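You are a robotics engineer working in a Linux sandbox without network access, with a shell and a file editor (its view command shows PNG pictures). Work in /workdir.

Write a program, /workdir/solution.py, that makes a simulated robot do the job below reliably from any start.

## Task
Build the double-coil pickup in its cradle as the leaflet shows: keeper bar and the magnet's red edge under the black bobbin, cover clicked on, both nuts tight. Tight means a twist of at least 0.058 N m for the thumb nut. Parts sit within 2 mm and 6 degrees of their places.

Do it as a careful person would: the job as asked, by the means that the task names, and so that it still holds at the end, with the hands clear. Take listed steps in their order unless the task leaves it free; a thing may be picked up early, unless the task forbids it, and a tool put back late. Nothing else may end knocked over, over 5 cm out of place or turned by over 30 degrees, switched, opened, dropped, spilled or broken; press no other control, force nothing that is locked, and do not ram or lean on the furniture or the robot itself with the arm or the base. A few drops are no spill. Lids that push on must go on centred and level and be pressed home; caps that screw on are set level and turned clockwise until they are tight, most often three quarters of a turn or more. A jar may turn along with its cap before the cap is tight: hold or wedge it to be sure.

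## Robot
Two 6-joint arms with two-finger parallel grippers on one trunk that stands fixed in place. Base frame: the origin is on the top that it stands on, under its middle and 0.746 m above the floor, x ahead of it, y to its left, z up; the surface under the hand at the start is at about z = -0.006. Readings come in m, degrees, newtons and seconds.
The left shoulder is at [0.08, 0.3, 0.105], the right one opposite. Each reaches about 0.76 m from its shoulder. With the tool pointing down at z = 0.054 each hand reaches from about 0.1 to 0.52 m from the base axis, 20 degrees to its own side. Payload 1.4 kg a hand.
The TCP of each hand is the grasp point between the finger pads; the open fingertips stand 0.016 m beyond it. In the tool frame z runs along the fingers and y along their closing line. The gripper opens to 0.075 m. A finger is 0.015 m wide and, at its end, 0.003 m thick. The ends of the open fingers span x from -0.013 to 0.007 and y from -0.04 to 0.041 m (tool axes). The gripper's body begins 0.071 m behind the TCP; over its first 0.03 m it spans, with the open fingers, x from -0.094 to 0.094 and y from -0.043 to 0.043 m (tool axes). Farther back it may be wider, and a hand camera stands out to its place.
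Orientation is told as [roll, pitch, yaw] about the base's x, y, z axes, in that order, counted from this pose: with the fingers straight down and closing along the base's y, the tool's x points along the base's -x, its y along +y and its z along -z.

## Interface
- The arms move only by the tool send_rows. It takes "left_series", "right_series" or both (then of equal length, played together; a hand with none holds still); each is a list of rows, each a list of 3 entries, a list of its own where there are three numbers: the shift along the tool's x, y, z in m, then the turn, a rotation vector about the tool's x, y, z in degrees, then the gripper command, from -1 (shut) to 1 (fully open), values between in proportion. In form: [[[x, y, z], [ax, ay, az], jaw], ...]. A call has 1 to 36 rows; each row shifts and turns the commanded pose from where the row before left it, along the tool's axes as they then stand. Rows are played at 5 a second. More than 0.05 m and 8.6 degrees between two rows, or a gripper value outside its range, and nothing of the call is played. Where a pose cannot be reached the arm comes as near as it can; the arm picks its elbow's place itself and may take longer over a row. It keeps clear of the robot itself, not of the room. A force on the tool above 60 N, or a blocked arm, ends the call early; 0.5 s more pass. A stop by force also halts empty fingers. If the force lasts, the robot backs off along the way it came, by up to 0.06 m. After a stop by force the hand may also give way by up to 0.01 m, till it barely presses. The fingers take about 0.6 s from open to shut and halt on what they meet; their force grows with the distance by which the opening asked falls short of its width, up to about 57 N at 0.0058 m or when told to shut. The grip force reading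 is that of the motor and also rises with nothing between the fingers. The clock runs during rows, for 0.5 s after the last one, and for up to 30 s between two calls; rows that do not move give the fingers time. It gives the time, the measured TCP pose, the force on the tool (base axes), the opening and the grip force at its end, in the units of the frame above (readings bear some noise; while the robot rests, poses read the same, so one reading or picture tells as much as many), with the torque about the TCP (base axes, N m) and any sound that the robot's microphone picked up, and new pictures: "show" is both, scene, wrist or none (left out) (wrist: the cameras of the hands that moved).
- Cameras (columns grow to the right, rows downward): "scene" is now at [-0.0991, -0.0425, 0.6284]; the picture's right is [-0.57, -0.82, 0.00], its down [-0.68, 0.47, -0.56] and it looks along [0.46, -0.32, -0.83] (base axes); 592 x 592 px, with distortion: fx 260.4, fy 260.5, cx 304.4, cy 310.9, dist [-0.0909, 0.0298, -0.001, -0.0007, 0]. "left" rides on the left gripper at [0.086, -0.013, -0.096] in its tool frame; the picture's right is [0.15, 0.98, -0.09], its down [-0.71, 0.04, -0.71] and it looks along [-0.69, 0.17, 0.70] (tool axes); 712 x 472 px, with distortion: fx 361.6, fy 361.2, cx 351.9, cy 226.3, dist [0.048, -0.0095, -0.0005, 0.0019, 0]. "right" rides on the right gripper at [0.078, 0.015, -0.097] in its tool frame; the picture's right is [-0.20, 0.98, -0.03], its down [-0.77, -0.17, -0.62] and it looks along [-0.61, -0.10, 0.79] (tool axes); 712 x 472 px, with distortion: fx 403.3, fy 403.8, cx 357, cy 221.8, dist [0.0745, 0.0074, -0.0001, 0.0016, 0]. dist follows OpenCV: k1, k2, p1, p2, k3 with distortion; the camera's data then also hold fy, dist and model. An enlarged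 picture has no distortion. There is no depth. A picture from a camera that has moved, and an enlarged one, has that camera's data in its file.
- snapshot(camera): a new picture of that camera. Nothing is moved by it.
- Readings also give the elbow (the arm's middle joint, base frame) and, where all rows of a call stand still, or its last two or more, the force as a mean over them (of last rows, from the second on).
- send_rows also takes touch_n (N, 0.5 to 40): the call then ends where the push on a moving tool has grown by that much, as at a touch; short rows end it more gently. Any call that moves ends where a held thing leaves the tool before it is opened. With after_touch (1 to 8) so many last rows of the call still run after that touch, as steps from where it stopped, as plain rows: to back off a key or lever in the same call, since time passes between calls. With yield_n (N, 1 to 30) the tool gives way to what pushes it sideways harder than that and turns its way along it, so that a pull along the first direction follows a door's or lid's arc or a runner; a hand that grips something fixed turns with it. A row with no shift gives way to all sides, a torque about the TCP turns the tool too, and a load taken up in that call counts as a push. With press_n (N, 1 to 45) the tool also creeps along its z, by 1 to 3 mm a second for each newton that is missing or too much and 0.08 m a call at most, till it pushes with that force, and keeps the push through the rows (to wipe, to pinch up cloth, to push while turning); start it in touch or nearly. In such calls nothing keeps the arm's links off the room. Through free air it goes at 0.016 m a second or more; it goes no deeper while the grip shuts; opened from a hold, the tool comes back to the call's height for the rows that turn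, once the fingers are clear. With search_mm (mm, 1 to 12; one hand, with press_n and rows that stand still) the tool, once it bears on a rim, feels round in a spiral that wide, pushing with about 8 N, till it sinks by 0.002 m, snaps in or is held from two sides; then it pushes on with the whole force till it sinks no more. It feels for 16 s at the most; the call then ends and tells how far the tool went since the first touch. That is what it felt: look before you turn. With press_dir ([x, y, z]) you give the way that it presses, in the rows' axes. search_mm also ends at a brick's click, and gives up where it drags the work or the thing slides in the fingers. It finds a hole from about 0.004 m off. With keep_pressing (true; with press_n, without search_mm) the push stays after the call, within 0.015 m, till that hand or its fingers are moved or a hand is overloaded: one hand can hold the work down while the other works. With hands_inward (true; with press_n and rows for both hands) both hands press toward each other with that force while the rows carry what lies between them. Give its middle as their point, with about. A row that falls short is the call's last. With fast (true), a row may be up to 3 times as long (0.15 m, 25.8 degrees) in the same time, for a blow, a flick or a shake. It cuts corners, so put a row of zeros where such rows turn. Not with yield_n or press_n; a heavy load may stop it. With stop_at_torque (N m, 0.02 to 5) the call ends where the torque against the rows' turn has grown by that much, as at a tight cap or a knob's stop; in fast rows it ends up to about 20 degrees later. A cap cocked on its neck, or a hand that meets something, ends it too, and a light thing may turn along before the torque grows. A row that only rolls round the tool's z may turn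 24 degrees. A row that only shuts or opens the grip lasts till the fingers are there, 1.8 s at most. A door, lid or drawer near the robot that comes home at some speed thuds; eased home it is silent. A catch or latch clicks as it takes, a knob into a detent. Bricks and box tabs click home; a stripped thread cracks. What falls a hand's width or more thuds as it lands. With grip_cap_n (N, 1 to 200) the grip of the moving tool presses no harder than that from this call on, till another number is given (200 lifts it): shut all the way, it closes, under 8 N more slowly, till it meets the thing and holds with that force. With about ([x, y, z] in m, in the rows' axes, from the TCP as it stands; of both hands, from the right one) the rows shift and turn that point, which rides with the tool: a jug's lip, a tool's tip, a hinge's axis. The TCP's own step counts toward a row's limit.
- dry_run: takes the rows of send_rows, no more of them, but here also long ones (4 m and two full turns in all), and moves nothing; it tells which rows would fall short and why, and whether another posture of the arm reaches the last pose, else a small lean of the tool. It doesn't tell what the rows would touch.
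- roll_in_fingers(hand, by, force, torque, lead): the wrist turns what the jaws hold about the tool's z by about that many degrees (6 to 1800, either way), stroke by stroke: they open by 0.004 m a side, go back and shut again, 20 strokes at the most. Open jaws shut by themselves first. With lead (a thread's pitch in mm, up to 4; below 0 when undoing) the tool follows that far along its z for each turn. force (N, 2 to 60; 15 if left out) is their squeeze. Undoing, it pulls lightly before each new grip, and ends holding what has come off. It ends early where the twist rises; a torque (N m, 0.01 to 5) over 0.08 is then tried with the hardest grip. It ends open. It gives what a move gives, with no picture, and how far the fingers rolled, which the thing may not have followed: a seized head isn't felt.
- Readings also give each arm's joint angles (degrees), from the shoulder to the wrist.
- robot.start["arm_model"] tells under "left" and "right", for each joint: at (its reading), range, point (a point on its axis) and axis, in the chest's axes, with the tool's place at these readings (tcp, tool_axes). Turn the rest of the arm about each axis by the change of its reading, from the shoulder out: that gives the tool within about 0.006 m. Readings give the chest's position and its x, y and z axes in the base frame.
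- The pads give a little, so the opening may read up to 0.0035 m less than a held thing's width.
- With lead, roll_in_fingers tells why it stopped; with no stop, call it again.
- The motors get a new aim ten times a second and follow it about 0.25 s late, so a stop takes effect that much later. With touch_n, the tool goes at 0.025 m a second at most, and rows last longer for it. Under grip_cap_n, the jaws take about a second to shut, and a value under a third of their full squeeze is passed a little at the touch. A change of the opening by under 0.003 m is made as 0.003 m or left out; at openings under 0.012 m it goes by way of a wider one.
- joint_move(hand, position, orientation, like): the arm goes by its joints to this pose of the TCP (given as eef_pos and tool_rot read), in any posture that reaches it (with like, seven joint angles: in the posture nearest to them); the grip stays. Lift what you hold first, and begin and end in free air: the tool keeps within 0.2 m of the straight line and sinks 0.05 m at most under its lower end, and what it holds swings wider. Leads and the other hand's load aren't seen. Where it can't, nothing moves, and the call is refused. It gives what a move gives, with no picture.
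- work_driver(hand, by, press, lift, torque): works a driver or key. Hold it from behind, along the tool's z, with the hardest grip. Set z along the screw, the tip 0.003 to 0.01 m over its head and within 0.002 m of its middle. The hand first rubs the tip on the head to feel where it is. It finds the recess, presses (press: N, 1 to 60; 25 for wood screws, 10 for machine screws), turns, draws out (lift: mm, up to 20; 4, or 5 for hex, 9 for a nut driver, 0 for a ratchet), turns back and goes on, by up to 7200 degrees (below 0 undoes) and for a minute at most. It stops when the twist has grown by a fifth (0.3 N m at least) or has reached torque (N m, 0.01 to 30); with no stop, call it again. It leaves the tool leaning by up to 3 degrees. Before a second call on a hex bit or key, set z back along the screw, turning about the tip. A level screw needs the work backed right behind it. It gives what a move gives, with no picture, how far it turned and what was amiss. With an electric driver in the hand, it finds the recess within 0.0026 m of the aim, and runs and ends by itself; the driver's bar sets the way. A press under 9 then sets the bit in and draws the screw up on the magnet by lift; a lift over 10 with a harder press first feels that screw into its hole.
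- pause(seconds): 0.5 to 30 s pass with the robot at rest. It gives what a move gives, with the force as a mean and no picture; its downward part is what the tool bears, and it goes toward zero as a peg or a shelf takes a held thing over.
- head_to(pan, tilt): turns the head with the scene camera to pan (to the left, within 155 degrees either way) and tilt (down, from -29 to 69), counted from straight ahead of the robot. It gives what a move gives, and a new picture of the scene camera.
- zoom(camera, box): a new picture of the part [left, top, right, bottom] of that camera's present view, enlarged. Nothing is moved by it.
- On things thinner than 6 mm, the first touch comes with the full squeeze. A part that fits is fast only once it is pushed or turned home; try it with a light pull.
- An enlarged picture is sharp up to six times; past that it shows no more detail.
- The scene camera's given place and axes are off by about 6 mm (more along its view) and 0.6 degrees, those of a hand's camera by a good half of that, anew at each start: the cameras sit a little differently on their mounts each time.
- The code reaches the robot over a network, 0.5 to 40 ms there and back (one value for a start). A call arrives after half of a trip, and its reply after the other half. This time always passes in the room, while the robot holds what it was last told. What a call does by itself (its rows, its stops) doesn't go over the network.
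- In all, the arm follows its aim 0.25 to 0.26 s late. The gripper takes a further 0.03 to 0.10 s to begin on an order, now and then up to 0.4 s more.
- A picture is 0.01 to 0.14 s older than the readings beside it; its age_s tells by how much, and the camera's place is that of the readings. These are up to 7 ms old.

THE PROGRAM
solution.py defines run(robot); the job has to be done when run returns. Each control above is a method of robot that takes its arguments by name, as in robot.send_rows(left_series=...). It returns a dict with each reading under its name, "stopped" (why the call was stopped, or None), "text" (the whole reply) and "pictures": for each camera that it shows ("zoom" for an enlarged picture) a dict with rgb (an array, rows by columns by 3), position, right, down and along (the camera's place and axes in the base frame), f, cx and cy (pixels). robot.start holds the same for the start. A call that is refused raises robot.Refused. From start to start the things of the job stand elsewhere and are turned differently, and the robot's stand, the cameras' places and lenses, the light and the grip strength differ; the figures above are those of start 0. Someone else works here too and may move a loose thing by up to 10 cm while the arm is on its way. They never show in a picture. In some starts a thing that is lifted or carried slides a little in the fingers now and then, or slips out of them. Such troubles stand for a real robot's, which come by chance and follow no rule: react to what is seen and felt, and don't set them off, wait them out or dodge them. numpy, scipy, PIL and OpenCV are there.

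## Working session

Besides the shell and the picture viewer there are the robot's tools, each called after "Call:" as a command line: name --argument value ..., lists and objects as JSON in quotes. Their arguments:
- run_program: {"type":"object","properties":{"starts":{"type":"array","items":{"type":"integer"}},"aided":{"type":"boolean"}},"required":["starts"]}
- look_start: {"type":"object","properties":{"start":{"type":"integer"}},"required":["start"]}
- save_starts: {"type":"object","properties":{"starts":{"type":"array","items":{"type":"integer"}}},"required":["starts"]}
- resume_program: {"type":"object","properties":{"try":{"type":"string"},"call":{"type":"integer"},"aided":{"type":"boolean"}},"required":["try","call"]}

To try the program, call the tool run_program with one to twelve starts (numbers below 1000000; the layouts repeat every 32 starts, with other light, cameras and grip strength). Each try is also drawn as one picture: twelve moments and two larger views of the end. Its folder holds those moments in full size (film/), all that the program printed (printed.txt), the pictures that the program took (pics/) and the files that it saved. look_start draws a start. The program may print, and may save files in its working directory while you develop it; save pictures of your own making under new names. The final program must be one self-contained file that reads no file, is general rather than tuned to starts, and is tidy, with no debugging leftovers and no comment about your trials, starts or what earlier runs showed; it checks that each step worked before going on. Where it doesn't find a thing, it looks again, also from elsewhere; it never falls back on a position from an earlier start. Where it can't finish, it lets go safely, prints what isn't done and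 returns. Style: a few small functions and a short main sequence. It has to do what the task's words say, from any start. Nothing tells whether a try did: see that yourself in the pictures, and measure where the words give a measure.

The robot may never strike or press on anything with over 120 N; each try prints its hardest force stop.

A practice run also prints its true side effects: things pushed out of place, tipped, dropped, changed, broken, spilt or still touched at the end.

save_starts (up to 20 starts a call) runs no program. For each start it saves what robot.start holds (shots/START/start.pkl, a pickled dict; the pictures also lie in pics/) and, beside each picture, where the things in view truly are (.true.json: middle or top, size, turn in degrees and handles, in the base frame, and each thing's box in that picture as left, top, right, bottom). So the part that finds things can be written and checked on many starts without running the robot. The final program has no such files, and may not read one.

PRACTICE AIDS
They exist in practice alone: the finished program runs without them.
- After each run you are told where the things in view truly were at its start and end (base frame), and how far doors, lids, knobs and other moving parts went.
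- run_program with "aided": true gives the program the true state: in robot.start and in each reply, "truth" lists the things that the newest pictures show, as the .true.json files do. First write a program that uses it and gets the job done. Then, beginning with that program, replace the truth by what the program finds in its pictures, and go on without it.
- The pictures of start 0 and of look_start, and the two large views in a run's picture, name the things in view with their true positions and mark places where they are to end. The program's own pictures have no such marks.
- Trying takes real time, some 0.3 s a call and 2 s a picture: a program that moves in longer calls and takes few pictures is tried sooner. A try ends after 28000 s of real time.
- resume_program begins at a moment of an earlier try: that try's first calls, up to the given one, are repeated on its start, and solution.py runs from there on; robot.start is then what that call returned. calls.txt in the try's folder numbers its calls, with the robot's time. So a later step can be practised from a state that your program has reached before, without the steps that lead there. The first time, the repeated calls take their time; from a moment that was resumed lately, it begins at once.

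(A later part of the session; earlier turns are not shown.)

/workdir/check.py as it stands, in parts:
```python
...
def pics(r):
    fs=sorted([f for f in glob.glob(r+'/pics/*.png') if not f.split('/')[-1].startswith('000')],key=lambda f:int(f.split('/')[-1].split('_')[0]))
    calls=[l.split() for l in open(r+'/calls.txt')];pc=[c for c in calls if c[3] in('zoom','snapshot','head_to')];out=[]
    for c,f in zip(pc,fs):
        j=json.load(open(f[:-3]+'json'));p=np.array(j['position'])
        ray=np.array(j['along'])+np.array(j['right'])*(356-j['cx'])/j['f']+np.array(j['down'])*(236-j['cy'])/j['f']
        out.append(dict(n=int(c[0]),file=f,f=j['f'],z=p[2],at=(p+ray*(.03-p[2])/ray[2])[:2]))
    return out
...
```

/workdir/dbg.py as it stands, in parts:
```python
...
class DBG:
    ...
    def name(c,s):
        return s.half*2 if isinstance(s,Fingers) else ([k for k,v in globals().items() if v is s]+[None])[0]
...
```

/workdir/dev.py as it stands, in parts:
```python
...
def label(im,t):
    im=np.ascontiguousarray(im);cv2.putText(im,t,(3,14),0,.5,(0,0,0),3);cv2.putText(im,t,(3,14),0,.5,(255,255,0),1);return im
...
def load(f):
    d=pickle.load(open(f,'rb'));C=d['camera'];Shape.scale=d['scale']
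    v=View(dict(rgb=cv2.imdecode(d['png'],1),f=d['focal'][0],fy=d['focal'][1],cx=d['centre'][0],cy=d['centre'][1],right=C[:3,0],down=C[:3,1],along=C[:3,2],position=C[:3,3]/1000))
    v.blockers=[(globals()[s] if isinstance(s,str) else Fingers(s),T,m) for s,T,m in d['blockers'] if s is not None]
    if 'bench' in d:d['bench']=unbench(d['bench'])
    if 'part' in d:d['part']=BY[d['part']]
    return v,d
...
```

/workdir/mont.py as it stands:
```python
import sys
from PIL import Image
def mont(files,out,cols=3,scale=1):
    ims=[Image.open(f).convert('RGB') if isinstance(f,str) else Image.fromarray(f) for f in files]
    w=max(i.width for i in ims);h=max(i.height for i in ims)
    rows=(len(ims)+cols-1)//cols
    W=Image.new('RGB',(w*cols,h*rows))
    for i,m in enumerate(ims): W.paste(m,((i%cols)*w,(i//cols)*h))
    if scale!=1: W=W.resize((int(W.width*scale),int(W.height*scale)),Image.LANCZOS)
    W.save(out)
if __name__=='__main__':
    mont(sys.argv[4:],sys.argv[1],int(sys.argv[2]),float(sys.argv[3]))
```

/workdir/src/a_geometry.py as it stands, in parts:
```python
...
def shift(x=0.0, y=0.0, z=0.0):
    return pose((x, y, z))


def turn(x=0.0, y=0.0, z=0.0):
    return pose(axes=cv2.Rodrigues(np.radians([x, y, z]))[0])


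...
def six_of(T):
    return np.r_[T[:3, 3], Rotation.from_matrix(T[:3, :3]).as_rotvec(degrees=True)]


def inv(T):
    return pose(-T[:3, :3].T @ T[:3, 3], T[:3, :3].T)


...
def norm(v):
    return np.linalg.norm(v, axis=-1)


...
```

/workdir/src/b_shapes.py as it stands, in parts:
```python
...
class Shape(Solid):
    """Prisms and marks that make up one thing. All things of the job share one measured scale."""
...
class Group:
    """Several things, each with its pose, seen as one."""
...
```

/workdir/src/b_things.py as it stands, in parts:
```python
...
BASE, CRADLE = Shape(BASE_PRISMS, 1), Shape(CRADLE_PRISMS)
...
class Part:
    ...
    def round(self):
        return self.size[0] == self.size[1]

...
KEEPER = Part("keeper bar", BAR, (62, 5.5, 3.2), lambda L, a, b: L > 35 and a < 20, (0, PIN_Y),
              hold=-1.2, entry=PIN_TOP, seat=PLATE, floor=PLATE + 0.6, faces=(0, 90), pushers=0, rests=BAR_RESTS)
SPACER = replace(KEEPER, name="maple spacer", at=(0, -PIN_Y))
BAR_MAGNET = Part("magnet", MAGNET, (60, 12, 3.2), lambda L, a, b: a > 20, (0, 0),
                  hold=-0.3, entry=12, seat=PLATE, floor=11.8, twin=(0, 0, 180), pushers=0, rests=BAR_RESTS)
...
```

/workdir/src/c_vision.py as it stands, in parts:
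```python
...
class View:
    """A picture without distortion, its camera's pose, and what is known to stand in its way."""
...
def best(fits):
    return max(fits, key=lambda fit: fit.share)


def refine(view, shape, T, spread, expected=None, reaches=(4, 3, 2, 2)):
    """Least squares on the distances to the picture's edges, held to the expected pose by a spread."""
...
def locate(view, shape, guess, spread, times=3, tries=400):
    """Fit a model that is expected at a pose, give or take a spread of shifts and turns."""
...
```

View /workdir/tmp/m.jpg

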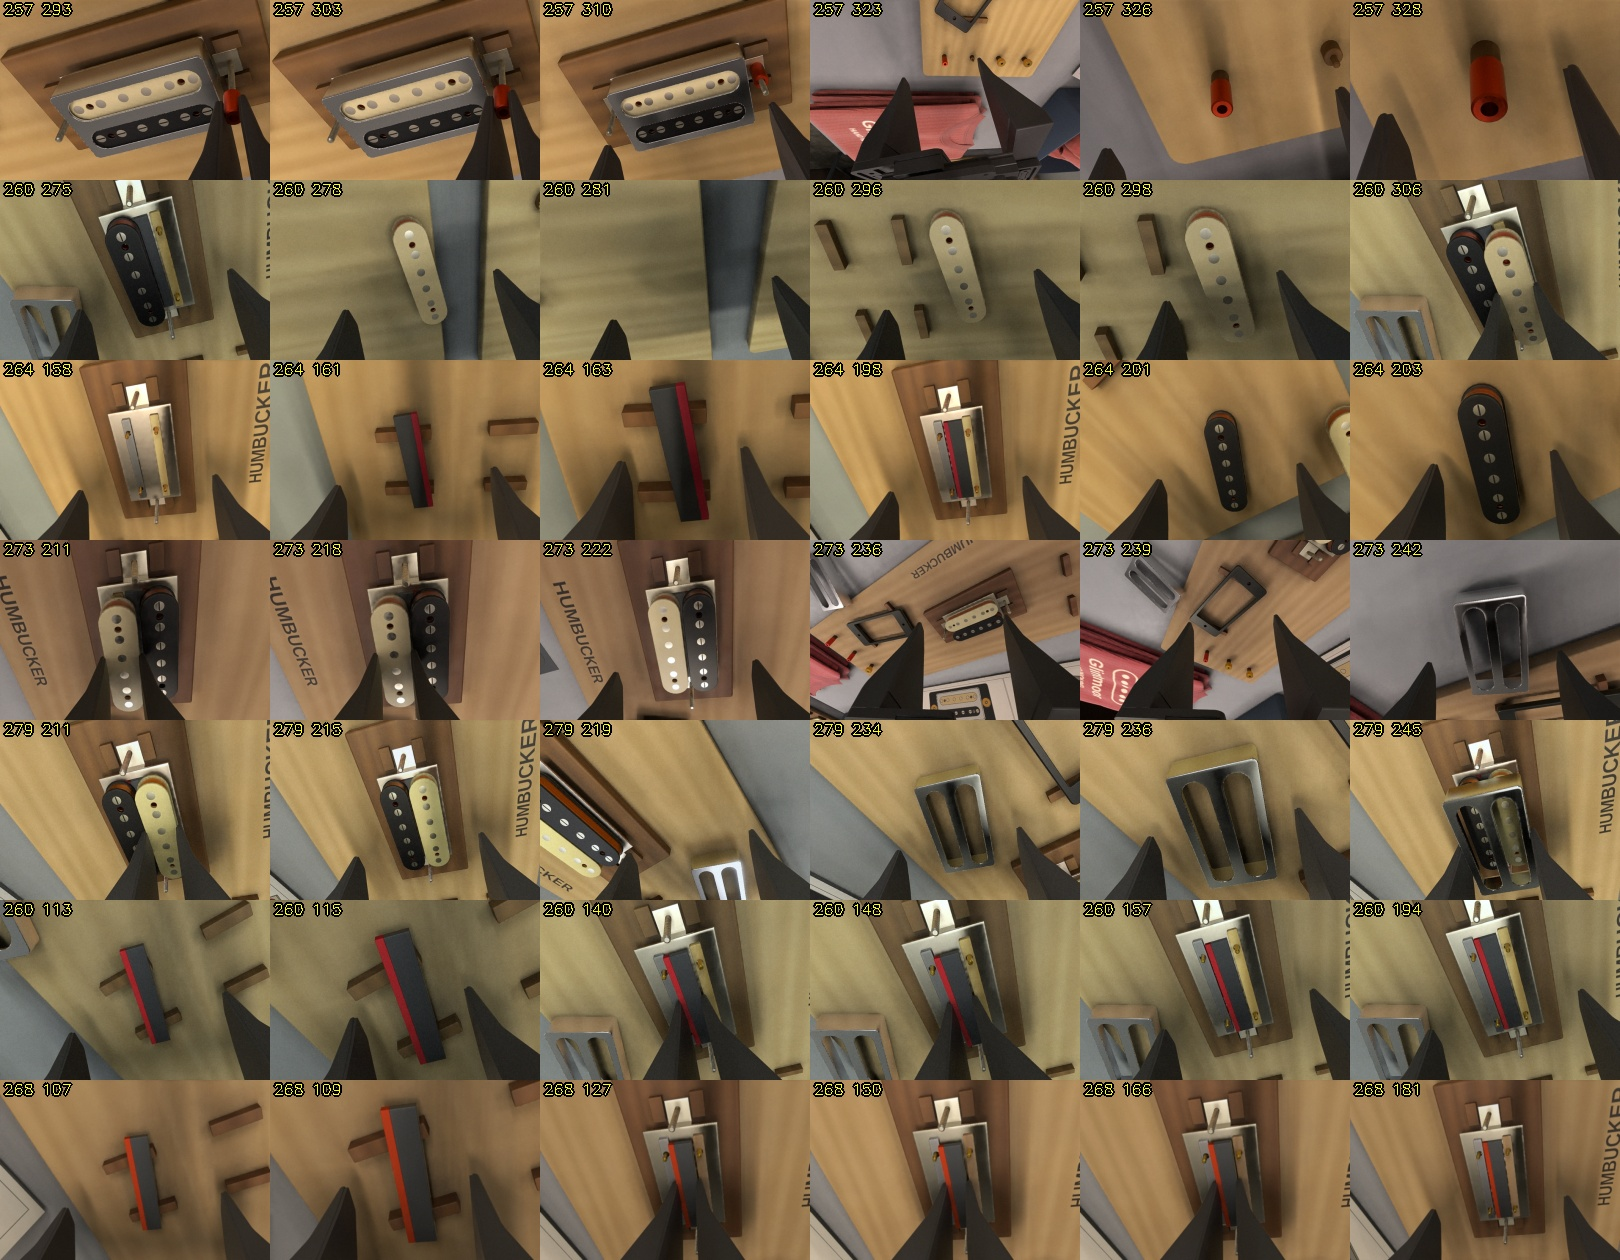

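```bash
cd /workdir; sed -n 164,177p runs/057_start264/calls.txt | tr '\n' ';'; echo; ./P <<'E'
from dev import *
from check import pics
DBG.log=lambda *a:None
cases={256:(132,250,-390,33,-98),257:(145,208,-358,32,-101),260:(212,314,-154,32,-92),262:(177,296,-109,35,-84),264:(198,311,-148,38,-89),265:(147,261,-332,36,-99),266:(168,237,-331,35,-100),268:(197,300,-343,31,-87),273:(157,234,-394,41,-100),279:(144,260,-325,31,-99),284:(180,305,-137,36,-89)}
Shape.scale=1.0;ims=[]
for s,(n,x,y,z,yaw) in cases.items():
    p=[p for p in pics(f'runs/057_start{s}') if p['n']==n][0];j=json.load(open(p['file'][:-3]+'json'));j['rgb']=cv2.imread(p['file'])[...,::-1];v=View(j)
    g=shift(x,y,z-14)@turn(z=yaw);M=Group([(CRADLE,np.eye(4))]);fits=[]
    for w in (1,2,3,3,4,4,4):
        fits.append(refine(v,CRADLE,locate(v,CRADLE,g,w*np.array([7,7,5,1.5,1.5,2]),2,1000).T,[10]*6))
        if fits[-1].share>.62:break
    C=best(fits);out=[]
    for part in (KEEPER,SPACER,BAR_MAGNET):
        seat=C.T@shift(*part.at,part.seat);f=locate(v,part.shape,seat,[2,1,1,2,2,1.5],4);d=six_of(inv(seat)@f.T)
        out.append('%s %.1fmm %.1fdeg (%.2f)'%(part.name[:6],norm(d[:3]),norm(d[3:]),f.share))
    print(s,'%.2f'%C.share,*out,d[:3].round(1))
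    if s in(264,260):ims.append(label(v.rgb[:,190:530].copy(),str(s)))
p=[p for p in pics('runs/057_start264') if p['n']==183][0];ims.append(label(cv2.resize(cv2.imread(p['file'])[...,::-1],(472,472)),'264 head, call 183'))
cv2.imwrite('tmp/m.jpg',np.hstack(ims)[...,::-1])
E
```

```text
164 280.1 s send_rows;165 281.6 s send_rows;166 283.1 s send_rows;167 284.7 s send_rows;168 286.4 s send_rows;169 294.3 s send_rows;170 296.3 s send_rows;171 298.2 s send_rows;172 299.4 s send_rows;173 300.7 s send_rows;174 308.7 s send_rows;175 311.0 s send_rows;176 311.1 s snapshot;177 311.1 s zoom;
256 0.68 keeper 0.6mm 1.3deg (0.70) maple  0.5mm 0.6deg (0.92) magnet 0.8mm 1.2deg (0.95) [-0.2 -0.2  0.7]
257 0.78 keeper 0.4mm 1.5deg (0.78) maple  0.7mm 0.2deg (0.93) magnet 0.6mm 0.7deg (0.92) [ 0.4 -0.4 -0.2]
260 0.68 keeper 0.7mm 0.5deg (0.71) maple  0.2mm 1.9deg (0.93) magnet 1.4mm 0.2deg (0.90) [0.7 1.1 0.5]
262 0.85 keeper 0.7mm 0.6deg (0.72) maple  0.4mm 2.2deg (0.90) magnet 1.5mm 0.6deg (0.96) [-0.8  0.9  0.8]
264 0.77 keeper 0.4mm 0.4deg (0.91) maple  0.2mm 1.3deg (0.90) magnet 0.4mm 1.4deg (0.88) [-0.2 -0.3  0.2]
265 0.82 keeper 0.4mm 0.9deg (0.76) maple  0.3mm 0.8deg (0.91) magnet 1.0mm 0.6deg (0.88) [-0.8  0.3  0.5]
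266 0.66 keeper 0.6mm 1.2deg (0.70) maple  0.6mm 0.7deg (0.94) magnet 0.5mm 0.9deg (0.98) [ 0.4 -0.2  0.1]
268 0.79 keeper 0.2mm 0.8deg (0.65) maple  0.4mm 1.7deg (0.90) magnet 0.9mm 0.3deg (0.78) [-0.8  0.2  0.3]
273 0.77 keeper 0.5mm 0.9deg (0.81) maple  0.5mm 0.5deg (0.91) magnet 1.3mm 0.5deg (0.91) [-1.2 -0.1  0.5]
279 0.85 keeper 0.4mm 0.5deg (0.79) maple  0.5mm 0.4deg (0.87) magnet 1.1mm 0.5deg (0.93) [ 1.1 -0.3  0.1]
284 0.74 keeper 0.4mm 0.6deg (0.83) maple  0.6mm 1.8deg (0.82) magnet 0.6mm 1.5deg (0.92) [-0.4 -0.4 -0.1]Traceback (most recent call last):
  File "<stdin>", line 19, in <module>
    return _nx.concatenate(arrs, 1, dtype=dtype, casting=casting)
           ~~~~~~~~~~~~~~~^^^^^^^^^^^^^^^^^^^^^^^^^^^^^^^^^^^^^^^
ValueError: all the input array dimensions except for the concatenation axis must match exactly, but along dimension 0, the array at index 0 has size 475 and the array at index 2 has size 472
```

View /workdir/tmp/m.jpg

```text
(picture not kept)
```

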